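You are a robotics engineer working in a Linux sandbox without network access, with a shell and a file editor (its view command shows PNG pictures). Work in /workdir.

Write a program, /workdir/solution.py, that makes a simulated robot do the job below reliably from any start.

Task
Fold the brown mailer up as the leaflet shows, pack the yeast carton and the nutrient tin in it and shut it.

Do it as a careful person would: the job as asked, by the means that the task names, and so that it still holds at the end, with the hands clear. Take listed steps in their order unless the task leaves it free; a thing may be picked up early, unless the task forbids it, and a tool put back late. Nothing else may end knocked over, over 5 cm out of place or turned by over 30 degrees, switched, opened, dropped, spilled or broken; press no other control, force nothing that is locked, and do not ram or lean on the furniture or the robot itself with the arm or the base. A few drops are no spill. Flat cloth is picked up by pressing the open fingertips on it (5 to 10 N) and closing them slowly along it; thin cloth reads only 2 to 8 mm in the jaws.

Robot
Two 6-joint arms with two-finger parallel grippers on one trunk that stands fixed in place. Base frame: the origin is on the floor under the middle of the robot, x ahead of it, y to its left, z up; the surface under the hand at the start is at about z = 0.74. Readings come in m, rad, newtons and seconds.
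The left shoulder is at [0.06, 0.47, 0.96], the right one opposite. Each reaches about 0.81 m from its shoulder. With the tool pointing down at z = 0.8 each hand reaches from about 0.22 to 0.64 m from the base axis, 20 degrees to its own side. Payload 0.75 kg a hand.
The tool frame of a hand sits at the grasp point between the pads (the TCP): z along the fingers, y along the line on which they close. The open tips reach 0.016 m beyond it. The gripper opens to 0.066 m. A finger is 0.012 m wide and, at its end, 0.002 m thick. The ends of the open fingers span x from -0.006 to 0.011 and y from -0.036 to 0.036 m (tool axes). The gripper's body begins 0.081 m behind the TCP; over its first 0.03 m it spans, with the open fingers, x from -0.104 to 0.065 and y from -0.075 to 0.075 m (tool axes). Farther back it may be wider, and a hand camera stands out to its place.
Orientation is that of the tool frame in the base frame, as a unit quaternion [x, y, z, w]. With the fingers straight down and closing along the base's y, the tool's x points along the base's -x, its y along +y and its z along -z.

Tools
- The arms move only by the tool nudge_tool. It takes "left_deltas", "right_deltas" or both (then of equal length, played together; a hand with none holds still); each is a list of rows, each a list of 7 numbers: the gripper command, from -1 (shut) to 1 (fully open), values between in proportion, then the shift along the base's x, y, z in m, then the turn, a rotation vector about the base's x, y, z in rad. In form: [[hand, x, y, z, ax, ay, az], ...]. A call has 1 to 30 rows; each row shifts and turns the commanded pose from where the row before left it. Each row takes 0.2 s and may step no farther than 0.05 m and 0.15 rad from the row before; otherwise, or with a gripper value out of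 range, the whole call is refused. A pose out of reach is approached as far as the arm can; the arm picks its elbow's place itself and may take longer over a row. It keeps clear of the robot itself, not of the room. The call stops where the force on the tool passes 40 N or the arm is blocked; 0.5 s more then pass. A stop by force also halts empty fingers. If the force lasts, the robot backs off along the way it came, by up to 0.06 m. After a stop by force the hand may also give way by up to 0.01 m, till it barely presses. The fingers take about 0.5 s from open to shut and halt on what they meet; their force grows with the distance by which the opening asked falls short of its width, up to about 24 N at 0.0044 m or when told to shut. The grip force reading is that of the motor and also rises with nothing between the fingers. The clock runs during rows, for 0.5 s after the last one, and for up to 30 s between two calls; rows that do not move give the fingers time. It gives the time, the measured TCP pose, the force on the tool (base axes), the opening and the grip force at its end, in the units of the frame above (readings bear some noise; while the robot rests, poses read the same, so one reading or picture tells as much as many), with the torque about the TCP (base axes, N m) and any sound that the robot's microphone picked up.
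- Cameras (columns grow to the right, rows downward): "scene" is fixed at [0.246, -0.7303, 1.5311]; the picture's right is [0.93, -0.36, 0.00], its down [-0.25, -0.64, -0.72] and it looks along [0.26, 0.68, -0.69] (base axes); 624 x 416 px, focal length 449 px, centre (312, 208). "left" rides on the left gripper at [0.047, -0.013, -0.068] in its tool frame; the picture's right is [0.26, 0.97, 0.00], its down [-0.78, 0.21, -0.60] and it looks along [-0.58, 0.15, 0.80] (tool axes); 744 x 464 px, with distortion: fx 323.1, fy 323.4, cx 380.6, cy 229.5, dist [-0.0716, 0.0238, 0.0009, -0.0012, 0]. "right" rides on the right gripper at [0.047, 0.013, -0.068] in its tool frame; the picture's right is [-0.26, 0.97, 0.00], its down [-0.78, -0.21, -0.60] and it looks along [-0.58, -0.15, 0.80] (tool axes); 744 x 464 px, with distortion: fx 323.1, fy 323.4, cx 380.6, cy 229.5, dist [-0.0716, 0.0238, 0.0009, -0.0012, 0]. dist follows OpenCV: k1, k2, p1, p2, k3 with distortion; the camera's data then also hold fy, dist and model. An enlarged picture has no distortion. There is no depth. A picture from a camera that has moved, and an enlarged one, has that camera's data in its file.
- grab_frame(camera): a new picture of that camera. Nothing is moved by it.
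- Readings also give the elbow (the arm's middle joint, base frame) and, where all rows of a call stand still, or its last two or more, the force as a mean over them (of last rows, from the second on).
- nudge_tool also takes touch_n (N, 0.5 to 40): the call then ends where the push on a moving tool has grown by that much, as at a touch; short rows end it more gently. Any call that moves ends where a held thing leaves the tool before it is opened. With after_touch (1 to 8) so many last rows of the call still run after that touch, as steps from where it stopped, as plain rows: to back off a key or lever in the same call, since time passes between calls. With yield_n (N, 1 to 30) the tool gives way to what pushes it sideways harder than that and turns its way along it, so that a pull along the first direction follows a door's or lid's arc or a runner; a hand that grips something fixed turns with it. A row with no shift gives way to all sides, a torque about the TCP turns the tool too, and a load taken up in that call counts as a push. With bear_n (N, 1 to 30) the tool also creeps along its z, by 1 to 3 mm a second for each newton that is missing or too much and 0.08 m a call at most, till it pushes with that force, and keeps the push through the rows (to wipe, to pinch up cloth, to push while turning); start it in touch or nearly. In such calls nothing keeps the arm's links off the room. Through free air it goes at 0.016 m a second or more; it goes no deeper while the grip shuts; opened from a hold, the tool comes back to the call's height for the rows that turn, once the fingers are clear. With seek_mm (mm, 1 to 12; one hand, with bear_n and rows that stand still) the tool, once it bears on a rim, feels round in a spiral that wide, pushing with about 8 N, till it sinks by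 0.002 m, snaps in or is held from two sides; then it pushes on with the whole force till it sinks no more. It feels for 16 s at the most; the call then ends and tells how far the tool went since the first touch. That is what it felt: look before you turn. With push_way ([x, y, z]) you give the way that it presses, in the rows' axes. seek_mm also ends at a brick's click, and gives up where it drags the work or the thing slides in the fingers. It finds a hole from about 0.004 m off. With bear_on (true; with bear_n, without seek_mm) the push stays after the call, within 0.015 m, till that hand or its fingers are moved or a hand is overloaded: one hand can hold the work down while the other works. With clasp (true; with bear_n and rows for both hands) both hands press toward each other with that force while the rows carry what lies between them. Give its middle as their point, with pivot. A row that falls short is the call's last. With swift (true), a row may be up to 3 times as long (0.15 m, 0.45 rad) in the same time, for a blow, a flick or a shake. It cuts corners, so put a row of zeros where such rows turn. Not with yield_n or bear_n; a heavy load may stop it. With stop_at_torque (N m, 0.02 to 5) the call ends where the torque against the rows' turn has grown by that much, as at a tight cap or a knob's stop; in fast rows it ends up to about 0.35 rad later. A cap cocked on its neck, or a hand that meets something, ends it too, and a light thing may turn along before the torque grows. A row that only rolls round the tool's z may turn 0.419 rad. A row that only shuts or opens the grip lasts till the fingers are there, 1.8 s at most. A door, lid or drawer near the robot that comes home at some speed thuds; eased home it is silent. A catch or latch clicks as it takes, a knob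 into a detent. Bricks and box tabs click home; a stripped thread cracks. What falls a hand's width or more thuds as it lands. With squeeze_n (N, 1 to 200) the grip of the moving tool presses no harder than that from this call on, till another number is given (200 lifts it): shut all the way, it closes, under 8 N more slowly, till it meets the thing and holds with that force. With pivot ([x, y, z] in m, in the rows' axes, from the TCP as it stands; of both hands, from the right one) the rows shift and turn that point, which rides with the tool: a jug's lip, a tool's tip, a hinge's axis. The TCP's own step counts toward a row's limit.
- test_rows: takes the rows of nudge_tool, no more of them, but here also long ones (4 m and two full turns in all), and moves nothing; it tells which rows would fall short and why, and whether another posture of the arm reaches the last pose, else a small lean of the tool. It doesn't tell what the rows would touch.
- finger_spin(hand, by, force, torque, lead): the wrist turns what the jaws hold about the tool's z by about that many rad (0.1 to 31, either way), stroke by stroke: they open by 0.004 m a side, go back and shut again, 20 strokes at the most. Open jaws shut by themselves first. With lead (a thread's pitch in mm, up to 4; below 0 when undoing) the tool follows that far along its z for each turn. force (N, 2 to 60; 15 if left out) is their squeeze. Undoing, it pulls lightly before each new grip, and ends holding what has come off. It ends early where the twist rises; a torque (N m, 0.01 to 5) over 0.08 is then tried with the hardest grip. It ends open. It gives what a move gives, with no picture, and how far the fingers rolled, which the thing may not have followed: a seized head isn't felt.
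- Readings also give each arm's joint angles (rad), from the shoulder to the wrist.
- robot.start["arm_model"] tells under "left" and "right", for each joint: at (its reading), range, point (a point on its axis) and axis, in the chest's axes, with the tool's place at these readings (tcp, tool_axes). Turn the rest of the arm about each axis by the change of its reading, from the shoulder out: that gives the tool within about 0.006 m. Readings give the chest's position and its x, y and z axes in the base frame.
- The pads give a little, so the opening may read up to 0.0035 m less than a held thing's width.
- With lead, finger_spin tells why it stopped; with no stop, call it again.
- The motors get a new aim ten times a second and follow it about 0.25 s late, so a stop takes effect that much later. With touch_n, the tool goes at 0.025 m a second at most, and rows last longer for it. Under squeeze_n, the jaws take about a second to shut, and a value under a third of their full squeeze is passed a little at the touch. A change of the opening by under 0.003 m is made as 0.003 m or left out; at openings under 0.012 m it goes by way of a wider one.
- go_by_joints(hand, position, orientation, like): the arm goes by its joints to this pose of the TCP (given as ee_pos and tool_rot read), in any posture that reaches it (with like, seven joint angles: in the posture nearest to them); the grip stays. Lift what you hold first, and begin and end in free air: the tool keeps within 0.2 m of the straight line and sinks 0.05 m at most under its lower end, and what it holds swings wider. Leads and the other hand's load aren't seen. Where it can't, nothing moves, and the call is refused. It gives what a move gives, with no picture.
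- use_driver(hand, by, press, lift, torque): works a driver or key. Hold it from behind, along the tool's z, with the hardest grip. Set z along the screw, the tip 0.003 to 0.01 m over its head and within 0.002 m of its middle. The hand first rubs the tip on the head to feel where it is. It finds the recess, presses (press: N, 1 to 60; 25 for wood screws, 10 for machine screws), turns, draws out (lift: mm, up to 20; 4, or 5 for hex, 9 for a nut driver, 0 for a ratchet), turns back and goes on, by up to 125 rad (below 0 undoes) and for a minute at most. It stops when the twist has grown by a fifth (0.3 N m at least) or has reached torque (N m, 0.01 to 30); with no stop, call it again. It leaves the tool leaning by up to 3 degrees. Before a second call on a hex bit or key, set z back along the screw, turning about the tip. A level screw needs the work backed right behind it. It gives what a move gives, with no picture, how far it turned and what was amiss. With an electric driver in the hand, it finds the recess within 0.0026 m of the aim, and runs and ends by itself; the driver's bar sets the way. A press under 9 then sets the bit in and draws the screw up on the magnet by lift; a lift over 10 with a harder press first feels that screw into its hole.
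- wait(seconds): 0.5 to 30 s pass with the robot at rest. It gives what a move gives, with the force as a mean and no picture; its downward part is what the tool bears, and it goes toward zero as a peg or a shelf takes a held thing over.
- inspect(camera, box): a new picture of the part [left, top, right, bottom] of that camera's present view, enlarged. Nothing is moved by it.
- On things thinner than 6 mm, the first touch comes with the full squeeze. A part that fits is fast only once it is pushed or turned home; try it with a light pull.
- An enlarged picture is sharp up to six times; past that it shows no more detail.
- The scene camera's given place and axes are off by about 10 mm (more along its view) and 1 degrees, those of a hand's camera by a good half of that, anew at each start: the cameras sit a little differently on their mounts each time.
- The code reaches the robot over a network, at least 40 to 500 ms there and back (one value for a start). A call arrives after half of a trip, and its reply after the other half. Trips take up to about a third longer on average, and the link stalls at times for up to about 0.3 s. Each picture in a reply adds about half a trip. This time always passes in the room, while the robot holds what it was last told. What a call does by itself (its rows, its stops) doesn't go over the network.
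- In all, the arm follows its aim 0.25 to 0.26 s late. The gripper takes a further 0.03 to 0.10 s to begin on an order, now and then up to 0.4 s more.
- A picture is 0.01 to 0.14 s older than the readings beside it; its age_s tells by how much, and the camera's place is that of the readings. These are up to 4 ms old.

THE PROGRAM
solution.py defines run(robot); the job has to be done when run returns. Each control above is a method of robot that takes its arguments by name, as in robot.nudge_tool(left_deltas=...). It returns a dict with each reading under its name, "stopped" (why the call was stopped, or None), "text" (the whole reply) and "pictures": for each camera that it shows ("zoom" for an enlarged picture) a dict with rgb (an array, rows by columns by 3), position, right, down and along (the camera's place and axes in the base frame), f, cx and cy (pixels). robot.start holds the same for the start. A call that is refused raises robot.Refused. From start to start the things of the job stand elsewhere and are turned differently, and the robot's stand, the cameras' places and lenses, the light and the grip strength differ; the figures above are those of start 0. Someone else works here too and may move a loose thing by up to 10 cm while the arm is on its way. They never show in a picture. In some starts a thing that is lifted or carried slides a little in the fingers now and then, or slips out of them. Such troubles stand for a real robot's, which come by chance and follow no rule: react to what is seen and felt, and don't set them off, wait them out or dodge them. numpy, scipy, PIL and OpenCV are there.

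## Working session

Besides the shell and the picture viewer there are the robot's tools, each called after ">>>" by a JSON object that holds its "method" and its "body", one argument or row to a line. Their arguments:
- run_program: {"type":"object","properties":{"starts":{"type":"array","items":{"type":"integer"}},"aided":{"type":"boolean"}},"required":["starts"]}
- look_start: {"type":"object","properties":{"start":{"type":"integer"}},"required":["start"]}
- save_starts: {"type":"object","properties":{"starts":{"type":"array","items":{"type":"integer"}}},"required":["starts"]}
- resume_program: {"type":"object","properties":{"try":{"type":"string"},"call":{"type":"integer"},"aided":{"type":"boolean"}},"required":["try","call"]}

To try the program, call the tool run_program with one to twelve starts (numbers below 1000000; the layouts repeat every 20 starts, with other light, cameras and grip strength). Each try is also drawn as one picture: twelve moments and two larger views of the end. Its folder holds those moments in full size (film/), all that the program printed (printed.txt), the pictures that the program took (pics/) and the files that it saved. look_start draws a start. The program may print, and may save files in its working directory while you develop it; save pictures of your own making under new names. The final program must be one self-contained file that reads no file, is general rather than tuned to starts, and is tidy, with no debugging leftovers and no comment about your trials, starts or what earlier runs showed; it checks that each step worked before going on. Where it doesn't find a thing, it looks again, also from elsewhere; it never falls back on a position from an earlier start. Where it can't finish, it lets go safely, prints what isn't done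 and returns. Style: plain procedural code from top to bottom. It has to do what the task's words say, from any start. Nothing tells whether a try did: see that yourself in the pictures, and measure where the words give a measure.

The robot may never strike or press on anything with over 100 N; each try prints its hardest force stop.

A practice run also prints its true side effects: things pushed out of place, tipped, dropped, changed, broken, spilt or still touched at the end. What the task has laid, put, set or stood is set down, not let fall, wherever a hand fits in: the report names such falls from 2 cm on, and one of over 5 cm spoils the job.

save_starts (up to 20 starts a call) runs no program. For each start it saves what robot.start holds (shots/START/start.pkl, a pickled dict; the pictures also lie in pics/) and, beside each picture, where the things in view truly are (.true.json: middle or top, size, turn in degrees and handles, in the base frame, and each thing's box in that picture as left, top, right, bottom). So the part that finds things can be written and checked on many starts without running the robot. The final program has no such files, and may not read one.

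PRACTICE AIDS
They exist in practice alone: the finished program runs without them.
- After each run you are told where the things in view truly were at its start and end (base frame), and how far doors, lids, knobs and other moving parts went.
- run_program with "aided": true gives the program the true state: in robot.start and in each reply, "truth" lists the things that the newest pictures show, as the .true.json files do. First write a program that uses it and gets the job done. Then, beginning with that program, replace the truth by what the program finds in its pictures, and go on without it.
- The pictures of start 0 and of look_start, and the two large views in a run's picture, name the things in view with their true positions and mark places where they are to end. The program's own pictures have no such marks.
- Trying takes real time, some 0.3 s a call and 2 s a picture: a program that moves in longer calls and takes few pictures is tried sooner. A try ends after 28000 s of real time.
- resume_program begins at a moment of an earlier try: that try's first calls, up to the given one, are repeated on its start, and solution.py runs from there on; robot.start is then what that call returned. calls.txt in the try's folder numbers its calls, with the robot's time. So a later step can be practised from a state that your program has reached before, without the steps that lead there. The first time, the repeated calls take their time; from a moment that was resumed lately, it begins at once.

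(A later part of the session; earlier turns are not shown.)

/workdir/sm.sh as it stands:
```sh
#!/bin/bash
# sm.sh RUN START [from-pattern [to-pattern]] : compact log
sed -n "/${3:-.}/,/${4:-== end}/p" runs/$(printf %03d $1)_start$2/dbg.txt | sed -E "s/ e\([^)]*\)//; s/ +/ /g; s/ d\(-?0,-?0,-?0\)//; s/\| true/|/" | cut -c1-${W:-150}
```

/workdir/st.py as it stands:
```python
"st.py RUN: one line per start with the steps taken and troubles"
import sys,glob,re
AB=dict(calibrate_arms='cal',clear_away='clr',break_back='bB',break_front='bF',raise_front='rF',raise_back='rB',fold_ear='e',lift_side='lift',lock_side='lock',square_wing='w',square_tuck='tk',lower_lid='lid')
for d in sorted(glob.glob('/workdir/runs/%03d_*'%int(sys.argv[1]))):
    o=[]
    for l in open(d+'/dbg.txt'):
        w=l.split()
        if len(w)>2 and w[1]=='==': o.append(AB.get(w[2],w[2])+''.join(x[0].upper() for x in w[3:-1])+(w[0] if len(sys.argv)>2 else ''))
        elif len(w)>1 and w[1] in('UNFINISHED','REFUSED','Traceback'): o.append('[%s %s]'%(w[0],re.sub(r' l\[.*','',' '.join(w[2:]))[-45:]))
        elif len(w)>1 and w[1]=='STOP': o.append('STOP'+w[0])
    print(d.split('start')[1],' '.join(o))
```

>>> {"method": "run_program", "body": {
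  "starts": [30,32,33,34,37,38,39,40],
  "aided": true
}}

```text
start 30: the program ran to its end; ended at 1327 s after 756 calls; force stops 0; side effects: none; picture: runs/061_start30/film.png
truly, at the start (base frame, m): brown mailer middle [0.269, 0.001, 0.741], turned -89.0 degrees; yeast carton middle [0.428, 0.313, 0.749], turned -61.0 degrees; brown mailer inside top [0.273, 0.001, 0.743], turned -89.0 degrees; nutrient tin middle [0.35, -0.369, 0.749], turned -141.0 degrees; brown mailer left back ear middle [0.358, 0.12, 0.741], turned to 0.0 degrees (shut 90.0, open 0.0); brown mailer left outer wall middle [0.267, 0.125, 0.741], turned to 0.0 degrees (shut 90.0, open 0.0); brown mailer left wall top middle [0.266, 0.159, 0.741], turned to 0.0 degrees (shut 90.0, open 0.0); brown mailer back wall middle [0.361, 0.003, 0.741], turned to -0.0 degrees (shut 90.0, open 0.0); brown mailer left inner wall middle [0.266, 0.193, 0.741], turned to 0.0 degrees (shut 90.0, open 0.0); brown mailer left lid wing middle [0.451, 0.109, 0.741], turned to 0.0 degrees (shut 90.0, open 0.0); brown mailer lid middle [0.452, 0.005, 0.741], turned to -0.0 degrees (shut 90.0, open 0.0); brown mailer left front ear middle [0.176, 0.117, 0.741], turned to -0.0 degrees (shut 90.0, open 0.0); brown mailer right wall top middle [0.272, -0.156, 0.741], turned to 0.0 degrees (shut 90.0, open 0.0); brown mailer right inner wall middle [0.273, -0.19, 0.741], turned to 0.0 degrees (shut 90.0, open 0.0); brown mailer front wall middle [0.178, 0.0, 0.741], turned to 0.0 degrees (shut 90.0, open 0.0); brown mailer right back ear middle [0.362, -0.114, 0.741], turned to 0.0 degrees (shut 90.0, open 0.0)
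truly, at the end (base frame, m): brown mailer middle [0.36, 0.09, 0.741], turned -92.0 degrees; yeast carton middle [0.368, 0.458, 0.749], turned 90.0 degrees; brown mailer inside top [0.364, 0.09, 0.743], turned -92.0 degrees; nutrient tin middle [0.35, -0.369, 0.749], turned -141.0 degrees; brown mailer right lid wing middle [0.422, -0.016, 0.864], turned to -0.1 degrees (shut 90.0, open 0.0); brown mailer left lid wing middle [0.427, 0.193, 0.864], turned to 1.0 degrees (shut 90.0, open 0.0); brown mailer left wall top middle [0.362, 0.18, 0.802], turned to 94.1 degrees (shut 90.0, open 0.0); brown mailer tuck flap middle [0.427, 0.088, 0.949], turned to -1.0 degrees (shut 90.0, open 0.0); brown mailer left outer wall middle [0.363, 0.183, 0.772], turned to 89.6 degrees (shut 90.0, open 0.0); brown mailer left front ear middle [0.328, 0.181, 0.771], turned to 89.5 degrees (shut 90.0, open 0.0); brown mailer left inner wall middle [0.362, 0.176, 0.772], turned to 85.2 degrees (shut 90.0, open 0.0); brown mailer right inner wall middle [0.355, -0.101, 0.742], turned to -0.4 degrees (shut 90.0, open 0.0); brown mailer right front ear middle [0.323, -0.001, 0.771], turned to 85.4 degrees (shut 90.0, open 0.0); brown mailer right back ear middle [0.393, -0.008, 0.771], turned to 74.0 degrees (shut 90.0, open 0.0); brown mailer right wall top middle [0.356, -0.068, 0.742], turned to -0.5 degrees (shut 90.0, open 0.0); brown mailer left back ear middle [0.397, 0.179, 0.771], turned to 89.5 degrees (shut 90.0, open 0.0)
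truly, parts that move: brown mailer left back ear turns from 90 (shut) to 0 (open) degrees: 0 at the start, -0.8 to 145.4 on the way, 89.5 at the end; brown mailer left outer wall turns from 90 (shut) to 0 (open) degrees: 0 at the start, -0.1 to 90.4 on the way, 89.6 at the end; brown mailer left wall top turns from 90 (shut) to 0 (open) degrees: 0 at the start, 0 to 98.5 on the way, 94.1 at the end; brown mailer back wall turns from 90 (shut) to 0 (open) degrees: -0 at the start, -0 to 88.6 on the way, 88.6 at the end; brown mailer left inner wall turns from 90 (shut) to 0 (open) degrees: 0 at the start, 0 to 109.3 on the way, 85.2 at the end; brown mailer left lid wing turns from 90 (shut) to 0 (open) degrees: 0 at the start, 0 to 10.5 on the way, 1 at the end; brown mailer lid turns from 90 (shut) to 0 (open) degrees: -0 at the start, -0.9 to 14.1 on the way, -0.2 at the end; brown mailer left front ear turns from 90 (shut) to 0 (open) degrees: -0 at the start, -24.6 to 148.4 on the way, 89.5 at the end
Not done: folding the mailer, packing the yeast carton, packing the nutrient tin, shutting the lid (the right outer panel would not stay folded).

start 32: the program ran to its end; ended at 1533 s after 743 calls; force stops 0; side effects: none; picture: runs/061_start32/film.png
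truly, at the start (base frame, m): brown mailer middle [0.354, 0.1, 0.741], turned -75.0 degrees; yeast carton middle [0.458, 0.348, 0.749], turned -28.0 degrees; brown mailer inside top [0.358, 0.101, 0.743], turned -75.0 degrees; nutrient tin middle [0.407, -0.218, 0.749], turned 122.0 degrees; brown mailer right inner wall middle [0.404, -0.085, 0.741], turned to 0.0 degrees (shut 90.0, open 0.0); brown mailer right wall top middle [0.396, -0.053, 0.741], turned to 0.0 degrees (shut 90.0, open 0.0); brown mailer right front ear middle [0.297, -0.037, 0.741], turned to -0.0 degrees (shut 90.0, open 0.0); brown mailer right outer wall middle [0.387, -0.02, 0.741], turned to 0.0 degrees (shut 90.0, open 0.0); brown mailer right back ear middle [0.473, 0.01, 0.741], turned to 0.0 degrees (shut 90.0, open 0.0); brown mailer left wall top middle [0.313, 0.252, 0.741], turned to 0.0 degrees (shut 90.0, open 0.0); brown mailer left back ear middle [0.411, 0.237, 0.741], turned to 0.0 degrees (shut 90.0, open 0.0); brown mailer left outer wall middle [0.322, 0.219, 0.741], turned to 0.0 degrees (shut 90.0, open 0.0); brown mailer left inner wall middle [0.305, 0.284, 0.741], turned to 0.0 degrees (shut 90.0, open 0.0); brown mailer front wall middle [0.266, 0.076, 0.741], turned to 0.0 degrees (shut 90.0, open 0.0); brown mailer left lid wing middle [0.504, 0.248, 0.741], turned to 0.0 degrees (shut 90.0, open 0.0); brown mailer left front ear middle [0.236, 0.189, 0.741], turned to -0.0 degrees (shut 90.0, open 0.0)
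truly, at the end (base frame, m): brown mailer middle [0.349, 0.079, 0.742], turned -87.0 degrees; brown mailer right wall top middle [0.355, -0.011, 0.802], turned to 94.8 degrees (shut 90.0, open 0.0); brown mailer left wall top middle [0.344, 0.169, 0.802], turned to 93.8 degrees (shut 90.0, open 0.0); brown mailer right lid wing middle [0.353, -0.002, 0.782], turned to 90.7 degrees (shut 90.0, open 0.0); brown mailer right outer wall middle [0.355, -0.014, 0.772], turned to 89.6 degrees (shut 90.0, open 0.0); brown mailer right inner wall middle [0.355, -0.007, 0.772], turned to 84.5 degrees (shut 90.0, open 0.0); brown mailer left lid wing middle [0.343, 0.16, 0.782], turned to 92.1 degrees (shut 90.0, open 0.0); brown mailer left outer wall middle [0.344, 0.173, 0.772], turned to 89.6 degrees (shut 90.0, open 0.0); brown mailer left inner wall middle [0.344, 0.166, 0.772], turned to 85.5 degrees (shut 90.0, open 0.0); brown mailer lid middle [0.35, 0.079, 0.805], turned to 86.8 degrees (shut 90.0, open 0.0); brown mailer tuck flap middle [0.291, 0.076, 0.78], turned to 92.7 degrees (shut 90.0, open 0.0); brown mailer front wall middle [0.288, 0.076, 0.772], turned to 89.3 degrees (shut 90.0, open 0.0); brown mailer back wall middle [0.41, 0.083, 0.772], turned to 91.1 degrees (shut 90.0, open 0.0); mailer leaflet middle [0.616, -0.347, 0.873], turned -96.0 degrees
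truly, parts that move: brown mailer right inner wall turns from 90 (shut) to 0 (open) degrees: 0 at the start, 0 to 99.7 on the way, 84.5 at the end; brown mailer right wall top turns from 90 (shut) to 0 (open) degrees: 0 at the start, -0.2 to 99.3 on the way, 94.8 at the end; brown mailer right front ear turns from 90 (shut) to 0 (open) degrees: -0 at the start, -27.2 to 148.2 on the way, 89.5 at the end; brown mailer right outer wall turns from 90 (shut) to 0 (open) degrees: 0 at the start, -0.3 to 90.5 on the way, 89.6 at the end; brown mailer right back ear turns from 90 (shut) to 0 (open) degrees: 0 at the start, -5.6 to 147.7 on the way, 89.6 at the end; brown mailer left wall top turns from 90 (shut) to 0 (open) degrees: 0 at the start, 0 to 99.2 on the way, 93.8 at the end; brown mailer left back ear turns from 90 (shut) to 0 (open) degrees: 0 at the start, -0.8 to 144.5 on the way, 89.6 at the end; brown mailer left outer wall turns from 90 (shut) to 0 (open) degrees: 0 at the start, -0.1 to 90.4 on the way, 89.6 at the end
The mailer is folded, packed and shut.

start 33: the program ran to its end; ended at 2097 s after 1023 calls; force stops 0; side effects: none; picture: runs/061_start33/film.png
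truly, at the start (base frame, m): brown mailer middle [0.277, -0.053, 0.741], turned -82.0 degrees; yeast carton middle [0.363, 0.313, 0.749], turned 116.0 degrees; brown mailer inside top [0.281, -0.053, 0.743], turned -82.0 degrees; nutrient tin middle [0.371, -0.415, 0.749], turned -22.0 degrees; mailer leaflet middle [0.588, -0.387, 0.873], turned -91.0 degrees; brown mailer left back ear middle [0.35, 0.076, 0.741], turned to 0.0 degrees (shut 90.0, open 0.0); brown mailer left outer wall middle [0.259, 0.069, 0.741], turned to 0.0 degrees (shut 90.0, open 0.0); brown mailer left wall top middle [0.255, 0.103, 0.741], turned to 0.0 degrees (shut 90.0, open 0.0); brown mailer left lid wing middle [0.444, 0.077, 0.741], turned to 0.0 degrees (shut 90.0, open 0.0); brown mailer left inner wall middle [0.25, 0.136, 0.741], turned to 0.0 degrees (shut 90.0, open 0.0); brown mailer back wall middle [0.369, -0.04, 0.741], turned to -0.0 degrees (shut 90.0, open 0.0); brown mailer lid middle [0.458, -0.027, 0.741], turned to -0.0 degrees (shut 90.0, open 0.0); brown mailer left front ear middle [0.171, 0.05, 0.741], turned to -0.0 degrees (shut 90.0, open 0.0); brown mailer right inner wall middle [0.305, -0.243, 0.741], turned to 0.0 degrees (shut 90.0, open 0.0); brown mailer right back ear middle [0.384, -0.156, 0.741], turned to 0.0 degrees (shut 90.0, open 0.0); brown mailer front wall middle [0.187, -0.067, 0.741], turned to 0.0 degrees (shut 90.0, open 0.0)
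truly, at the end (base frame, m): brown mailer middle [0.448, 0.077, 0.742], turned -129.0 degrees; yeast carton middle [0.474, 0.098, 0.752], turned 142.0 degrees; brown mailer inside top [0.451, 0.074, 0.743], turned -129.0 degrees; nutrient tin middle [0.43, 0.047, 0.753], turned 30.0 degrees; brown mailer right lid wing middle [0.421, -0.007, 0.86], turned to 89.8 degrees (shut 90.0, open 0.0); brown mailer tuck flap middle [0.481, 0.05, 0.948], turned to -0.1 degrees (shut 90.0, open 0.0); brown mailer right wall top middle [0.391, 0.007, 0.802], turned to 94.3 degrees (shut 90.0, open 0.0); brown mailer lid middle [0.49, 0.043, 0.862], turned to 6.3 degrees (shut 90.0, open 0.0); brown mailer left lid wing middle [0.532, 0.128, 0.861], turned to 60.7 degrees (shut 90.0, open 0.0); brown mailer right outer wall middle [0.389, 0.004, 0.772], turned to 89.6 degrees (shut 90.0, open 0.0); brown mailer right inner wall middle [0.394, 0.01, 0.772], turned to 85.0 degrees (shut 90.0, open 0.0); brown mailer left wall top middle [0.504, 0.147, 0.802], turned to 94.8 degrees (shut 90.0, open 0.0); brown mailer left front ear middle [0.478, 0.168, 0.771], turned to 89.5 degrees (shut 90.0, open 0.0); brown mailer front wall middle [0.4, 0.115, 0.772], turned to 90.1 degrees (shut 90.0, open 0.0); brown mailer left outer wall middle [0.506, 0.15, 0.772], turned to 89.6 degrees (shut 90.0, open 0.0); brown mailer left inner wall middle [0.502, 0.144, 0.772], turned to 84.5 degrees (shut 90.0, open 0.0)
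truly, parts that move: brown mailer left back ear turns from 90 (shut) to 0 (open) degrees: 0 at the start, -0.8 to 145.3 on the way, 89.6 at the end; brown mailer left outer wall turns from 90 (shut) to 0 (open) degrees: 0 at the start, -0.1 to 90.4 on the way, 89.6 at the end; brown mailer left wall top turns from 90 (shut) to 0 (open) degrees: 0 at the start, 0 to 98 on the way, 94.8 at the end; brown mailer left lid wing turns from 90 (shut) to 0 (open) degrees: 0 at the start, 0 to 104.2 on the way, 60.7 at the end; brown mailer left inner wall turns from 90 (shut) to 0 (open) degrees: 0 at the start, 0 to 99.3 on the way, 84.5 at the end; brown mailer back wall turns from 90 (shut) to 0 (open) degrees: -0 at the start, -0 to 90.9 on the way, 90.6 at the end; brown mailer lid turns from 90 (shut) to 0 (open) degrees: -0 at the start, -3.1 to 20.4 on the way, 6.3 at the end; brown mailer left front ear turns from 90 (shut) to 0 (open) degrees: -0 at the start, -27.8 to 145.9 on the way, 89.5 at the end
Not done: shutting the lid (the tuck panel would not stay folded).

start 34: the program ran to its end; ended at 1658 s after 744 calls; force stops 0; side effects: none; picture: runs/061_start34/film.png
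truly, at the start (base frame, m): brown mailer middle [0.334, -0.014, 0.741], turned -128.0 degrees; yeast carton middle [0.358, 0.333, 0.749], turned -114.0 degrees; brown mailer inside top [0.337, -0.016, 0.743], turned -128.0 degrees; nutrient tin middle [0.465, -0.308, 0.749], turned -55.0 degrees; brown mailer right back ear middle [0.333, -0.162, 0.741], turned to 0.0 degrees (shut 90.0, open 0.0); brown mailer right outer wall middle [0.258, -0.112, 0.741], turned to 0.0 degrees (shut 90.0, open 0.0); brown mailer right wall top middle [0.237, -0.138, 0.741], turned to 0.0 degrees (shut 90.0, open 0.0); brown mailer back wall middle [0.407, -0.071, 0.741], turned to -0.0 degrees (shut 90.0, open 0.0); brown mailer front wall middle [0.262, 0.043, 0.741], turned to 0.0 degrees (shut 90.0, open 0.0); brown mailer left front ear middle [0.335, 0.134, 0.741], turned to -0.0 degrees (shut 90.0, open 0.0); brown mailer right inner wall middle [0.216, -0.164, 0.741], turned to 0.0 degrees (shut 90.0, open 0.0); brown mailer right lid wing middle [0.414, -0.21, 0.741], turned to 0.0 degrees (shut 90.0, open 0.0); brown mailer lid middle [0.478, -0.127, 0.741], turned to -0.0 degrees (shut 90.0, open 0.0); brown mailer right front ear middle [0.19, -0.05, 0.741], turned to -0.0 degrees (shut 90.0, open 0.0); brown mailer left outer wall middle [0.411, 0.084, 0.741], turned to 0.0 degrees (shut 90.0, open 0.0); brown mailer left wall top middle [0.432, 0.11, 0.741], turned to 0.0 degrees (shut 90.0, open 0.0)
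truly, at the end (base frame, m): brown mailer left wall top middle [0.352, 0.164, 0.803], turned to 90.3 degrees (shut 90.0, open 0.0); brown mailer right wall top middle [0.355, -0.017, 0.802], turned to 94.0 degrees (shut 90.0, open 0.0); brown mailer left outer wall middle [0.352, 0.167, 0.772], turned to 89.5 degrees (shut 90.0, open 0.0); brown mailer left lid wing middle [0.353, 0.154, 0.778], turned to 92.6 degrees (shut 90.0, open 0.0); brown mailer left inner wall middle [0.352, 0.16, 0.772], turned to 89.0 degrees (shut 90.0, open 0.0); brown mailer right outer wall middle [0.355, -0.02, 0.772], turned to 89.6 degrees (shut 90.0, open 0.0); brown mailer right lid wing middle [0.356, -0.008, 0.778], turned to 92.0 degrees (shut 90.0, open 0.0); brown mailer right inner wall middle [0.355, -0.013, 0.772], turned to 85.3 degrees (shut 90.0, open 0.0); brown mailer lid middle [0.355, 0.073, 0.8], turned to 91.4 degrees (shut 90.0, open 0.0); brown mailer front wall middle [0.292, 0.072, 0.772], turned to 89.3 degrees (shut 90.0, open 0.0); brown mailer tuck flap middle [0.295, 0.072, 0.771], turned to 88.1 degrees (shut 90.0, open 0.0); brown mailer back wall middle [0.415, 0.074, 0.772], turned to 90.8 degrees (shut 90.0, open 0.0)
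truly, parts that move: brown mailer right back ear turns from 90 (shut) to 0 (open) degrees: 0 at the start, -6.2 to 146 on the way, 89.5 at the end; brown mailer right outer wall turns from 90 (shut) to 0 (open) degrees: 0 at the start, -0.1 to 90.4 on the way, 89.6 at the end; brown mailer right wall top turns from 90 (shut) to 0 (open) degrees: 0 at the start, -0.2 to 99.2 on the way, 94 at the end; brown mailer back wall turns from 90 (shut) to 0 (open) degrees: -0 at the start, -0 to 91.3 on the way, 90.8 at the end; brown mailer front wall turns from 90 (shut) to 0 (open) degrees: 0 at the start, 0 to 147.8 on the way, 89.3 at the end; brown mailer left front ear turns from 90 (shut) to 0 (open) degrees: -0 at the start, -27 to 148 on the way, 89.5 at the end; brown mailer right inner wall turns from 90 (shut) to 0 (open) degrees: 0 at the start, 0 to 100 on the way, 85.3 at the end; brown mailer right lid wing turns from 90 (shut) to 0 (open) degrees: 0 at the start, -0.5 to 158.6 on the way, 92 at the end
The mailer is folded, packed and shut.

start 37: the program ran to its end; ended at 1320 s after 646 calls; force stops 1, the hardest at 40 N; side effects: refill left roll is still touched; picture: runs/061_start37/film.png
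truly, at the start (base frame, m): brown mailer middle [0.288, 0.029, 0.741], turned -72.0 degrees; yeast carton middle [0.343, 0.436, 0.749], turned 56.0 degrees; brown mailer inside top [0.292, 0.03, 0.743], turned -72.0 degrees; nutrient tin middle [0.469, -0.165, 0.749], turned -50.0 degrees; brown mailer left back ear middle [0.339, 0.168, 0.741], turned to 0.0 degrees (shut 90.0, open 0.0); brown mailer left lid wing middle [0.431, 0.184, 0.741], turned to 0.0 degrees (shut 90.0, open 0.0); brown mailer right outer wall middle [0.325, -0.089, 0.741], turned to 0.0 degrees (shut 90.0, open 0.0); brown mailer right wall top middle [0.336, -0.121, 0.741], turned to 0.0 degrees (shut 90.0, open 0.0); brown mailer right back ear middle [0.41, -0.055, 0.741], turned to 0.0 degrees (shut 90.0, open 0.0); brown mailer right inner wall middle [0.346, -0.153, 0.741], turned to 0.0 degrees (shut 90.0, open 0.0); brown mailer left wall top middle [0.24, 0.179, 0.741], turned to 0.0 degrees (shut 90.0, open 0.0); brown mailer left outer wall middle [0.25, 0.147, 0.741], turned to 0.0 degrees (shut 90.0, open 0.0); brown mailer left inner wall middle [0.23, 0.211, 0.741], turned to 0.0 degrees (shut 90.0, open 0.0); brown mailer right front ear middle [0.237, -0.11, 0.741], turned to -0.0 degrees (shut 90.0, open 0.0); brown mailer back wall middle [0.376, 0.057, 0.741], turned to -0.0 degrees (shut 90.0, open 0.0); brown mailer lid middle [0.462, 0.084, 0.741], turned to -0.0 degrees (shut 90.0, open 0.0)
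truly, at the end (base frame, m): brown mailer middle [0.379, 0.238, 0.878], turned -155.0 degrees; yeast carton middle [0.365, 0.253, 0.871], turned 89.0 degrees; brown mailer inside top [0.378, 0.234, 0.879], turned -155.0 degrees; nutrient tin middle [0.341, 0.259, 0.825], turned -22.0 degrees; brown mailer left wall top middle [0.369, 0.265, 0.983], turned to 92.4 degrees (shut 90.0, open 0.0); brown mailer left front ear middle [0.396, 0.295, 0.959], turned to 89.5 degrees (shut 90.0, open 0.0); brown mailer left inner wall middle [0.394, 0.261, 0.965], turned to 86.9 degrees (shut 90.0, open 0.0); brown mailer left outer wall middle [0.397, 0.263, 0.971], turned to 89.5 degrees (shut 90.0, open 0.0); brown mailer left lid wing middle [0.323, 0.215, 1.039], turned to 0.4 degrees (shut 90.0, open 0.0); brown mailer front wall middle [0.352, 0.301, 0.876], turned to 89.5 degrees (shut 90.0, open 0.0); brown mailer lid middle [0.273, 0.191, 0.951], turned to -0.7 degrees (shut 90.0, open 0.0); brown mailer back wall middle [0.352, 0.182, 0.908], turned to 89.5 degrees (shut 90.0, open 0.0); brown mailer tuck flap middle [0.198, 0.199, 0.992], turned to -1.0 degrees (shut 90.0, open 0.0); brown mailer right wall top middle [0.282, 0.225, 0.83], turned to 93.1 degrees (shut 90.0, open 0.0); brown mailer right lid wing middle [0.231, 0.194, 0.874], turned to 84.3 degrees (shut 90.0, open 0.0); brown mailer right inner wall middle [0.31, 0.222, 0.819], turned to 86.6 degrees (shut 90.0, open 0.0)
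truly, parts that move: brown mailer left back ear turns from 90 (shut) to 0 (open) degrees: 0 at the start, -1 to 145 on the way, 89.5 at the end; brown mailer left lid wing turns from 90 (shut) to 0 (open) degrees: 0 at the start, 0 to 9.1 on the way, 0.4 at the end; brown mailer right outer wall turns from 90 (shut) to 0 (open) degrees: 0 at the start, -0.1 to 90.4 on the way, 89.6 at the end; brown mailer right wall top turns from 90 (shut) to 0 (open) degrees: 0 at the start, -0.2 to 99.3 on the way, 93.1 at the end; brown mailer right back ear turns from 90 (shut) to 0 (open) degrees: 0 at the start, -1 to 148.1 on the way, 89.5 at the end; brown mailer right inner wall turns from 90 (shut) to 0 (open) degrees: 0 at the start, 0 to 109.4 on the way, 86.6 at the end; brown mailer left wall top turns from 90 (shut) to 0 (open) degrees: 0 at the start, 0 to 98.3 on the way, 92.4 at the end; brown mailer left outer wall turns from 90 (shut) to 0 (open) degrees: 0 at the start, -0.1 to 90.4 on the way, 89.5 at the end
Not done: shutting the lid (the mailer does not look as it should).

start 38: the program ran to its end; ended at 1496 s after 827 calls; force stops 3, the hardest at 40 N; side effects: none; picture: runs/061_start38/film.png
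truly, at the start (base frame, m): brown mailer middle [0.313, -0.033, 0.741], turned -60.0 degrees; yeast carton middle [0.396, 0.275, 0.749], turned 107.0 degrees; brown mailer inside top [0.316, -0.031, 0.743], turned -60.0 degrees; nutrient tin middle [0.278, -0.319, 0.749], turned -65.0 degrees; brown mailer right wall top middle [0.391, -0.17, 0.741], turned to 0.0 degrees (shut 90.0, open 0.0); brown mailer right inner wall middle [0.407, -0.199, 0.741], turned to 0.0 degrees (shut 90.0, open 0.0); brown mailer right outer wall middle [0.374, -0.141, 0.741], turned to 0.0 degrees (shut 90.0, open 0.0); brown mailer right front ear middle [0.292, -0.18, 0.741], turned to -0.0 degrees (shut 90.0, open 0.0); brown mailer left back ear middle [0.334, 0.114, 0.741], turned to 0.0 degrees (shut 90.0, open 0.0); brown mailer right back ear middle [0.45, -0.09, 0.741], turned to 0.0 degrees (shut 90.0, open 0.0); brown mailer left lid wing middle [0.421, 0.149, 0.741], turned to 0.0 degrees (shut 90.0, open 0.0); brown mailer back wall middle [0.393, 0.013, 0.741], turned to -0.0 degrees (shut 90.0, open 0.0); brown mailer left outer wall middle [0.252, 0.075, 0.741], turned to 0.0 degrees (shut 90.0, open 0.0); brown mailer left wall top middle [0.235, 0.104, 0.741], turned to 0.0 degrees (shut 90.0, open 0.0); brown mailer lid middle [0.472, 0.057, 0.741], turned to -0.0 degrees (shut 90.0, open 0.0); brown mailer front wall middle [0.233, -0.078, 0.741], turned to 0.0 degrees (shut 90.0, open 0.0)
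truly, at the end (base frame, m): brown mailer middle [0.357, 0.074, 0.741], turned -94.0 degrees; yeast carton middle [0.378, 0.446, 0.749], turned -91.0 degrees; brown mailer inside top [0.361, 0.074, 0.743], turned -94.0 degrees; nutrient tin middle [0.278, -0.319, 0.749], turned -65.0 degrees; brown mailer right lid wing middle [0.398, -0.034, 0.862], turned to -1.2 degrees (shut 90.0, open 0.0); brown mailer left lid wing middle [0.412, 0.175, 0.862], turned to 1.0 degrees (shut 90.0, open 0.0); brown mailer tuck flap middle [0.384, 0.072, 0.945], turned to -0.6 degrees (shut 90.0, open 0.0); brown mailer left wall top middle [0.364, 0.164, 0.802], turned to 93.4 degrees (shut 90.0, open 0.0); brown mailer right inner wall middle [0.347, -0.063, 0.776], turned to 48.0 degrees (shut 90.0, open 0.0); brown mailer right front ear middle [0.309, -0.031, 0.771], turned to 48.5 degrees (shut 90.0, open 0.0); brown mailer left front ear middle [0.33, 0.166, 0.771], turned to 89.5 degrees (shut 90.0, open 0.0); brown mailer left outer wall middle [0.364, 0.167, 0.772], turned to 89.6 degrees (shut 90.0, open 0.0); brown mailer right wall top middle [0.346, -0.08, 0.748], turned to 75.5 degrees (shut 90.0, open 0.0); brown mailer left inner wall middle [0.363, 0.16, 0.772], turned to 85.9 degrees (shut 90.0, open 0.0); brown mailer lid middle [0.405, 0.071, 0.861], turned to 15.8 degrees (shut 90.0, open 0.0); brown mailer right back ear middle [0.385, -0.02, 0.771], turned to 85.5 degrees (shut 90.0, open 0.0)
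truly, parts that move: brown mailer right wall top turns from 90 (shut) to 0 (open) degrees: 0 at the start, -0.2 to 153.2 on the way, 75.5 at the end; brown mailer right inner wall turns from 90 (shut) to 0 (open) degrees: 0 at the start, 0 to 86.1 on the way, 48 at the end; brown mailer right outer wall turns from 90 (shut) to 0 (open) degrees: 0 at the start, -2.1 to 64.8 on the way, 3.2 at the end; brown mailer right front ear turns from 90 (shut) to 0 (open) degrees: -0 at the start, -27.8 to 145.4 on the way, 48.5 at the end; brown mailer left back ear turns from 90 (shut) to 0 (open) degrees: 0 at the start, 0 to 142.5 on the way, 89.5 at the end; brown mailer right back ear turns from 90 (shut) to 0 (open) degrees: 0 at the start, 0 to 148.1 on the way, 85.5 at the end; brown mailer left lid wing turns from 90 (shut) to 0 (open) degrees: 0 at the start, 0 to 9.7 on the way, 1 at the end; brown mailer back wall turns from 90 (shut) to 0 (open) degrees: -0 at the start, -0 to 89.1 on the way, 88.5 at the end
Not done: folding the mailer, packing the yeast carton, packing the nutrient tin, shutting the lid (the right inner panel would not stay folded).

start 39: the program ran to its end; ended at 1187 s after 622 calls; force stops 0; side effects: none; picture: runs/061_start39/film.png
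truly, at the start (base frame, m): brown mailer middle [0.284, -0.024, 0.741], turned -83.0 degrees; yeast carton middle [0.32, 0.316, 0.749], turned -159.0 degrees; brown mailer inside top [0.288, -0.023, 0.743], turned -83.0 degrees; nutrient tin middle [0.445, -0.204, 0.749], turned 13.0 degrees; brown mailer right outer wall middle [0.3, -0.147, 0.741], turned to 0.0 degrees (shut 90.0, open 0.0); brown mailer right wall top middle [0.305, -0.18, 0.741], turned to 0.0 degrees (shut 90.0, open 0.0); brown mailer right back ear middle [0.389, -0.128, 0.741], turned to 0.0 degrees (shut 90.0, open 0.0); brown mailer right inner wall middle [0.309, -0.213, 0.741], turned to 0.0 degrees (shut 90.0, open 0.0); brown mailer left back ear middle [0.359, 0.104, 0.741], turned to 0.0 degrees (shut 90.0, open 0.0); brown mailer right front ear middle [0.209, -0.152, 0.741], turned to -0.0 degrees (shut 90.0, open 0.0); brown mailer left lid wing middle [0.453, 0.104, 0.741], turned to 0.0 degrees (shut 90.0, open 0.0); brown mailer back wall middle [0.376, -0.012, 0.741], turned to -0.0 degrees (shut 90.0, open 0.0); brown mailer left inner wall middle [0.26, 0.166, 0.741], turned to 0.0 degrees (shut 90.0, open 0.0); brown mailer left wall top middle [0.264, 0.133, 0.741], turned to 0.0 degrees (shut 90.0, open 0.0); brown mailer left outer wall middle [0.268, 0.099, 0.741], turned to 0.0 degrees (shut 90.0, open 0.0); brown mailer right lid wing middle [0.48, -0.104, 0.741], turned to 0.0 degrees (shut 90.0, open 0.0)
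truly, at the end (base frame, m): brown mailer middle [0.377, 0.03, 0.741], turned -103.0 degrees; yeast carton middle [0.369, 0.115, 0.813], turned 179.0 degrees; brown mailer inside top [0.38, 0.029, 0.743], turned -103.0 degrees; nutrient tin middle [0.324, -0.332, 0.749], turned -47.0 degrees; brown mailer right lid wing middle [0.41, -0.085, 0.864], turned to 0.0 degrees (shut 90.0, open 0.0); brown mailer left lid wing middle [0.43, 0.099, 0.862], turned to 96.4 degrees (shut 90.0, open 0.0); brown mailer right wall top middle [0.356, -0.058, 0.802], turned to 93.9 degrees (shut 90.0, open 0.0); brown mailer tuck flap middle [0.43, 0.018, 0.949], turned to -0.4 degrees (shut 90.0, open 0.0); brown mailer left wall top middle [0.397, 0.118, 0.802], turned to 92.4 degrees (shut 90.0, open 0.0); brown mailer right outer wall middle [0.355, -0.061, 0.772], turned to 89.6 degrees (shut 90.0, open 0.0); brown mailer right inner wall middle [0.357, -0.054, 0.772], turned to 85.4 degrees (shut 90.0, open 0.0); brown mailer lid middle [0.434, 0.017, 0.862], turned to 3.1 degrees (shut 90.0, open 0.0); brown mailer right front ear middle [0.322, -0.05, 0.771], turned to 89.5 degrees (shut 90.0, open 0.0); brown mailer left front ear middle [0.364, 0.126, 0.771], turned to 89.5 degrees (shut 90.0, open 0.0); brown mailer left inner wall middle [0.396, 0.114, 0.772], turned to 86.9 degrees (shut 90.0, open 0.0); brown mailer left back ear middle [0.431, 0.11, 0.771], turned to 89.5 degrees (shut 90.0, open 0.0)
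truly, parts that move: brown mailer right outer wall turns from 90 (shut) to 0 (open) degrees: 0 at the start, -0.1 to 90.4 on the way, 89.6 at the end; brown mailer right wall top turns from 90 (shut) to 0 (open) degrees: 0 at the start, -0.2 to 99.3 on the way, 93.9 at the end; brown mailer right back ear turns from 90 (shut) to 0 (open) degrees: 0 at the start, -4.7 to 151.4 on the way, 89.5 at the end; brown mailer right inner wall turns from 90 (shut) to 0 (open) degrees: 0 at the start, 0 to 99.6 on the way, 85.4 at the end; brown mailer left back ear turns from 90 (shut) to 0 (open) degrees: 0 at the start, -0.9 to 141.3 on the way, 89.5 at the end; brown mailer right front ear turns from 90 (shut) to 0 (open) degrees: -0 at the start, -27.8 to 147.6 on the way, 89.5 at the end; brown mailer left lid wing turns from 90 (shut) to 0 (open) degrees: 0 at the start, 0 to 172 on the way, 96.4 at the end; brown mailer back wall turns from 90 (shut) to 0 (open) degrees: -0 at the start, -0 to 89.6 on the way, 89.6 at the end
Not done: packing the yeast carton, packing the nutrient tin, shutting the lid (the yeast carton was not found).

start 40: the program ran to its end; ended at 1498 s after 856 calls; force stops 1, the hardest at 40 N; side effects: refill right roll is still touched; picture: runs/061_start40/film.png
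truly, at the start (base frame, m): brown mailer middle [0.336, 0.055, 0.741], turned -100.0 degrees; yeast carton middle [0.536, 0.36, 0.749], turned -179.0 degrees; brown mailer inside top [0.34, 0.054, 0.743], turned -100.0 degrees; nutrient tin middle [0.466, -0.263, 0.749], turned 156.0 degrees; brown mailer left outer wall middle [0.357, 0.177, 0.741], turned to 0.0 degrees (shut 90.0, open 0.0); brown mailer left wall top middle [0.363, 0.21, 0.741], turned to 0.0 degrees (shut 90.0, open 0.0); brown mailer left back ear middle [0.445, 0.155, 0.741], turned to 0.0 degrees (shut 90.0, open 0.0); brown mailer right outer wall middle [0.314, -0.067, 0.741], turned to 0.0 degrees (shut 90.0, open 0.0); brown mailer left inner wall middle [0.369, 0.243, 0.741], turned to 0.0 degrees (shut 90.0, open 0.0); brown mailer right wall top middle [0.309, -0.101, 0.741], turned to 0.0 degrees (shut 90.0, open 0.0); brown mailer right inner wall middle [0.303, -0.134, 0.741], turned to 0.0 degrees (shut 90.0, open 0.0); brown mailer right back ear middle [0.405, -0.076, 0.741], turned to 0.0 degrees (shut 90.0, open 0.0); brown mailer left front ear middle [0.267, 0.186, 0.741], turned to -0.0 degrees (shut 90.0, open 0.0); brown mailer back wall middle [0.427, 0.039, 0.741], turned to -0.0 degrees (shut 90.0, open 0.0); brown mailer left lid wing middle [0.535, 0.126, 0.741], turned to 0.0 degrees (shut 90.0, open 0.0); brown mailer front wall middle [0.245, 0.071, 0.741], turned to 0.0 degrees (shut 90.0, open 0.0)
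truly, at the end (base frame, m): brown mailer middle [0.384, -0.095, 0.875], turned -33.0 degrees; yeast carton middle [0.356, -0.077, 0.823], turned -89.0 degrees; brown mailer inside top [0.383, -0.091, 0.876], turned -33.0 degrees; nutrient tin middle [0.371, -0.127, 0.862], turned 140.0 degrees; brown mailer right wall top middle [0.353, -0.117, 0.977], turned to 82.2 degrees (shut 90.0, open 0.0); brown mailer right lid wing middle [0.292, -0.08, 0.997], turned to 88.3 degrees (shut 90.0, open 0.0); brown mailer right front ear middle [0.384, -0.148, 0.961], turned to 89.5 degrees (shut 90.0, open 0.0); brown mailer right inner wall middle [0.38, -0.114, 0.965], turned to 97.0 degrees (shut 90.0, open 0.0); brown mailer right outer wall middle [0.383, -0.116, 0.971], turned to 89.6 degrees (shut 90.0, open 0.0); brown mailer right back ear middle [0.383, -0.081, 0.975], turned to 89.5 degrees (shut 90.0, open 0.0); brown mailer front wall middle [0.356, -0.157, 0.871], turned to 89.8 degrees (shut 90.0, open 0.0); brown mailer lid middle [0.269, -0.042, 0.924], turned to -0.8 degrees (shut 90.0, open 0.0); brown mailer back wall middle [0.355, -0.037, 0.897], turned to 89.5 degrees (shut 90.0, open 0.0); brown mailer tuck flap middle [0.186, -0.046, 0.95], turned to -0.3 degrees (shut 90.0, open 0.0); brown mailer left lid wing middle [0.243, -0.048, 0.844], turned to 92.8 degrees (shut 90.0, open 0.0); brown mailer left wall top middle [0.299, -0.081, 0.809], turned to 93.1 degrees (shut 90.0, open 0.0)
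truly, parts that move: brown mailer left outer wall turns from 90 (shut) to 0 (open) degrees: 0 at the start, -0.1 to 90.4 on the way, 89.6 at the end; brown mailer left wall top turns from 90 (shut) to 0 (open) degrees: 0 at the start, 0 to 99 on the way, 93.1 at the end; brown mailer left back ear turns from 90 (shut) to 0 (open) degrees: 0 at the start, -0.8 to 147.4 on the way, 89.5 at the end; brown mailer right outer wall turns from 90 (shut) to 0 (open) degrees: 0 at the start, -0.4 to 90.5 on the way, 89.6 at the end; brown mailer left inner wall turns from 90 (shut) to 0 (open) degrees: 0 at the start, 0 to 109.6 on the way, 87.2 at the end; brown mailer right wall top turns from 90 (shut) to 0 (open) degrees: 0 at the start, -0.3 to 98.5 on the way, 82.2 at the end; brown mailer right inner wall turns from 90 (shut) to 0 (open) degrees: 0 at the start, -0.7 to 101.7 on the way, 97 at the end; brown mailer right back ear turns from 90 (shut) to 0 (open) degrees: 0 at the start, -5.9 to 145.4 on the way, 89.5 at the end
Not done: shutting the lid (the mailer does not look as it should).
```

```bash
cd /workdir; python3 st.py 61
```

```text
30 cal clrYC clrNT cal bB bB bF rF rB eLB eRB eRF eLF liftL lockL seatL STOP#384 liftR [#451 r wall was missed lift_side:87 raise_side:325] liftR [#494 de fell back flat lift_side:87 raise_side:312] liftR [#547 r wall was missed lift_side:87 raise_side:325] liftR [#589 de fell back flat lift_side:87 raise_side:312] liftR [#641 r wall was missed lift_side:87 raise_side:325] liftR [#695 de fell back flat lift_side:87 raise_side:312] liftR [#737 de fell back flat lift_side:87 raise_side:312] end
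32 cal clrYC clrNT cal bB bB bF rF rF rF rB eLB eRB eRF eLF liftL lockL seatL STOP#421 liftR lockR seatR STOP#521 packYC packNT wR wL tk [#680 nd was stopped on its way move:206 follow:201] [#681 h move:206 follow:188 rows_for:168 inverse:90] [#681 h move:206 follow:188 rows_for:168 inverse:90] tk lid STOP#737 end
33 cal clrYC clrNT cal bB bB bF rF rB eLB eRB eRF eLF liftL lockL seatL STOP#388 liftR [#446 de fell back flat lift_side:87 raise_side:312] liftR [#489 de fell back flat lift_side:87 raise_side:312] liftR [#542 de fell back flat lift_side:87 raise_side:312] liftR lockR seatR STOP#627 packYC STOP#695 [#695 nd was stopped on its way move:206 follow:201] packNT wR STOP#819 wL wL wL tk [#906 nd was stopped on its way move:206 follow:201] tk [#922 nd was stopped on its way move:206 follow:201] tk [#938 nd was stopped on its way move:206 follow:201] tk [#954 nd was stopped on its way move:206 follow:201] tk [#970 nd was stopped on its way move:206 follow:201] tk [#986 nd was stopped on its way move:206 follow:201] tk [#1002 nd was stopped on its way move:206 follow:201] end
34 cal clrYC clrNT cal bB bB bF rF rB eLB eRB eRF eLF liftL [#342 de fell back flat lift_side:87 raise_side:312] liftL lockL seatL STOP#410 liftR lockR seatR STOP#504 packYC packNT wR wL tk [#677 nd was stopped on its way move:206 follow:201] [#678 h move:206 follow:188 rows_for:168 inverse:90] [#678 h move:206 follow:188 rows_for:168 inverse:90] tk STOP#708 lid end
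37 cal clrYC clrNT cal bB bB bF rF rB eLB eRB eRF eLF liftL lockL seatL STOP#404 liftR lockR seatR STOP#503 STOP#519 [#519 nd was stopped on its way move:206 follow:201] packYC packNT wR [#638  mailer does not look as it should examine:79] end
38 cal clrYC clrNT cal bB bB bB STOP#130 bF rF rB eLB eRB eRF eLF liftL lockL seatL STOP#399 liftR lockR STOP#483 [#483 and was stopped on its way work:47 follow:201] lockR STOP#507 [#507 and was stopped on its way work:47 follow:201] lockR STOP#547 [#547 and was stopped on its way work:47 follow:201] lockR seatR lockR seatR lockR seatR lockR seatR end
39 cal clrYC clrNT cal bB bB bF rF rB eLB eRB eRF eLF liftL lockL seatL liftR lockR seatR STOP#493 packYC STOP#571 [#571 nd was stopped on its way move:206 follow:201] [#614 st carton was not found pack:121 find_good:89] end
40 cal clrYC STOP#40 [#40 nd was stopped on its way move:206 follow:201] clrNT cal bB bB STOP#152 [#152 and was stopped on its way work:47 follow:201] [#154 h move:206 follow:188 rows_for:168 inverse:90] bB bF rF rB eLB eRB eRF eLF liftL lockL seatL liftR lockR seatR STOP#564 packYC packNT wR wL tk [#727 nd was stopped on its way move:206 follow:201] [#728 h move:206 follow:188 rows_for:168 inverse:90] [#728 h move:206 follow:188 rows_for:168 inverse:90] tk [#746 h move:206 follow:188 rows_for:168 inverse:90] [#748 h move:206 follow:188 rows_for:168 inverse:90] tk [#773 and was stopped on its way work:47 follow:201] [#775 nd was stopped on its way move:206 follow:201] [#776 nd was stopped on its way move:206 follow:201] [#777 nd was stopped on its way move:206 follow:201] [#782 nd was stopped on its way move:206 follow:201] tk [#796 h move:206 follow:188 rows_for:168 inverse:90] [#798 h move:206 follow:188 rows_for:168 inverse:90] tk [#812 h move:206 follow:188 rows_for:168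 inverse:90] [#814 h move:206 follow:188 rows_for:168 inverse:90] tk [#830 h move:206 follow:188 rows_for:168 inverse:90] [#832 h move:206 follow:188 rows_for:168 inverse:90] [#833 nd was stopped on its way move:206 follow:201] [#848  mailer does not look as it should examine:79] end
```

```bash
cd /workdir && W=260 ./sm.sh 61 32 "== square_wing right" | grep -v "^#[0-9]* *[a-z_]*:[0-9]* [lr]" | head -50
```

```text
#618 == square_wing right t=1289
#629 glance Lid=1 n84/0.71 d(1,1,-0) | @(357,95,3)
#643 EXAM rw=83 F=89 B=88 Lid=-0 n648/0.82 | @(357,95,3)
#643 == square_wing left t=1337
#655 glance Lid=0 n152/0.58 | @(357,97,3)
#673 EXAM lw=82 F=89 B=88 Lid=0 n569/0.71 | @(356,93,3)
#673 MISS lw=82(92)
#673 == square_tuck t=1393
#680 TXT left hand out of reach, approached as far as the arm can: row 6 (row 6: the arm is stretched; short by 0.004 m and 0.0 rad)
#680 UNFINISHED a hand was stopped on its way move:206 follow:201 l[ 73 22 309]g30/0 r[-24 -89 58]g13/7
#680 WITHDRAW
#681 UNFINISHED a pose lies out of the arm's reach move:206 follow:188 rows_for:168 inverse:90 l[ 71 21 313]g50/0 r[-24 -89 58]g13/6
#681 UNFINISHED a pose lies out of the arm's reach move:206 follow:188 rows_for:168 inverse:90 l[ 71 21 313]g50/0 r[-24 -89 58]g13/6
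#686 posts
#691 EXAM Tk=-3 F=89 B=88 Lid=1 n583/0.75 | @(356,94,2)
#691 MISS lw=82(92)
#691 == square_tuck t=1427
#698 glance Lid=2 n131/0.55 | @(356,95,2)
#713 EXAM Tk=38 F=89 B=88 Lid=2 n439/0.64 | @(356,94,2)
#713 MISS lw=82(92)
#713 == lower_lid t=1472
#737 STOP stopped in row 10 (right hand): the held thing left the tool; the commanded pose is now the measured one
#738 posts
#743 EXAM Lid=88 F=89 B=88 n365/0.57 | rw=91 @(349,79,3)
#743 MISS lw=82(92)
#743 == end t=1532
```

```bash
cd /workdir && W=260 ./sm.sh 61 37 "== square_wing right" | head -40; W=260 ./sm.sh 61 33 "== square_wing right" "#922"| head -70
```

```text
#606 == square_wing right t=1243
#617 glance Lid=2 n96/0.77 d(0,2,-0) | @(356,85,2)
#622 fold_wing:9 r[ 20 -82 129]g2/29 Lid=6 rw=92 @(356,84,2)
#625 fold_wing:19 r[ 56 -29 134]g40/1 Lid=-5 rw=147 @(361,85,5)
#627 fold_wing:20 r[ 29 -73 129]g40/0 Lid=-1 rw=85 @(363,86,6)
#638 UNFINISHED the mailer does not look as it should examine:79 l[ 40 202 238]g66/0 r[ 17 -208 236]g64/0
#638 WITHDRAW
#646 == end t=1319
#792 == square_wing right t=1654
#804 glance Lid=4 n110/0.79 d(1,1,0) | @(358,95,2)
#812 fold_wing:9 r[ 18 -82 124]g2/26 rw=92 @(359,95,2)
#815 fold_wing:19 r[ 52 -29 127]g40/0 Lid=-3 rw=155 @(360,96,3)
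#817 fold_wing:20 r[ 25 -74 120]g40/0 Lid=1 rw=90 @(360,96,3)
#819 STOP stopped in row 9 (left hand): the held thing left the tool; the commanded pose is now the measured one
#820 posts
#825 EXAM rw=93 F=89 B=88 Lid=3 n584/0.76 | @(359,98,3)
#825 == square_wing left t=1716
#836 glance Lid=3 n103/0.70 d(3,7,-1) | @(361,109,1)
#841 fold_wing:9 l[ 19 85 129]g2/26 Lid=6 lw=86 @(370,105,8)
#844 fold_wing:19 l[ 57 33 133]g40/1 lw=100 @(393,91,-7) tilt2
#846 fold_wing:20 l[ 27 73 132]g40/0 Lid=3 lw=57 @(393,91,-8)
#851 EXAM lw=68 F=89 B=88 Lid=6 n460/0.76 | @(394,95,-9)
#851 MISS lw=68(57)
#851 == square_wing left t=1769
#861 glance Lid=2 n47/0.47 | @(398,106,-11)
#868 fold_wing:9 l[ 19 80 127]g0/20 @(421,99,-24)
#871 fold_wing:19 l[ 53 28 133]g40/0 @(421,99,-24)
#873 fold_wing:20 l[ 25 72 129]g40/0 @(421,99,-24)
#878 EXAM lw=61 F=89 B=88 Lid=8 n463/0.71 | @(421,99,-24)
#878 == square_wing left t=1825
#888 glance Lid=6 n59/0.56 | @(426,107,-26)
#895 fold_wing:9 l[ 20 82 129]g2/26 Lid=6 lw=89 @(426,96,-20)
#898 fold_wing:19 l[ 52 30 137]g40/1 lw=104 @(441,76,-35) tilt3
#900 fold_wing:20 l[ 23 73 129]g40/0 lw=61 @(444,73,-37)
#905 EXAM lw=96 F=89 B=88 Lid=10 n476/0.84 | @(448,77,-39)
#905 MISS lw=96(61)
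#905 == square_tuck t=1880
#906 TXT right hand out of reach, approached as far as the arm can: row 18 (row 18: joint 6 at its end (1 is at the shoulder); short by 0.005 m and 0.052 rad)
#906 UNFINISHED a hand was stopped on its way move:206 follow:201 l[-192 138 237]g66/0 r[ -28 -153 102]g11/0
#906 WITHDRAW
#914 posts
#919 EXAM Tk=-2 F=89 B=88 Lid=10 n467/0.82 | @(448,77,-39)
#919 MISS lw=96(61)
#919 == square_tuck t=1908
#922 TXT right hand out of reach, approached as far as the arm can: row 1 (row 1: joint 6 at its end (1 is at the shoulder); short by 0.019 m and 0.017 rad)
```

```bash
cd /workdir && cat sv.py lg.py; ls runs/061_start37/im | sort -n | tail -14 | tr '\n' ' '; python3 sv.py 61.37 617 622 625 627 631 632 c3
```

```text
"sv.py RUN.START n1 n2 ... : sheet of the views taken at these call numbers (o = overlay, cN = columns)"
from hz import *
ov='o' in sys.argv;cols=([int(a[1:]) for a in sys.argv if a[0]=='c' and a[1:].isdigit()]+[3])[0];jobs=[]
for a in sys.argv[1:]:
    if '.' in a: jobs.append((a,[]))
    elif a.isdigit(): jobs[-1][1].append(int(a))
ims=[]
for run,want in jobs:
  for n,v,T,st in load_views(run,lambda n,st:n in want):
    im=overlay(v) if ov else v.rgb[...,::-1].astype('u1').copy()
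    cv2.putText(im,'%s %d %s'%(run,n,v.camera),(8,24),0,0.8,(0,255,255),2);ims.append(im)
sheet(ims,cols,1480//cols if cols>1 else 744)
"lg.py RUN.START a b [l|r]: goal / error log"
from hz import *
a,b=int(sys.argv[2]),int(sys.argv[3]);m=marks(sys.argv[1])[-1];S.__dict__.update(m['S'])
I=lambda x:' '.join('%d'%round(v) for v in x)
for n,arms,r,moved,place in loads(folder(sys.argv[1])+'/log.pk'):
    if a<=n<=b:
        S.reply=r;S.place=place
        for h in moved:
            if h[0] in (sys.argv[4:] or 'lr'):
                g=arms[h]['goal'];p,R=true_pose(h)
                print(n,h[0],'goal',I(local(g['p'])*1000),'err',((p-g['p'])@box_axes()*1000),'rot',I(np.degrees(turn_between(g['R'],R))),'ld',I(g['load'][:3]),'F',I(r[h+'_force']),'gap %.0f>%.1f/%.0f'%(g['gap']*1000,r[h+'_finger_gap']*1000,r[h+'_finger_force']))
602.jpg 603.jpg 605.jpg 608.jpg 617.jpg 622.jpg 625.jpg 627.jpg 631.jpg 632.jpg 634.jpg 635.jpg 637.jpg 638.jpg 
```

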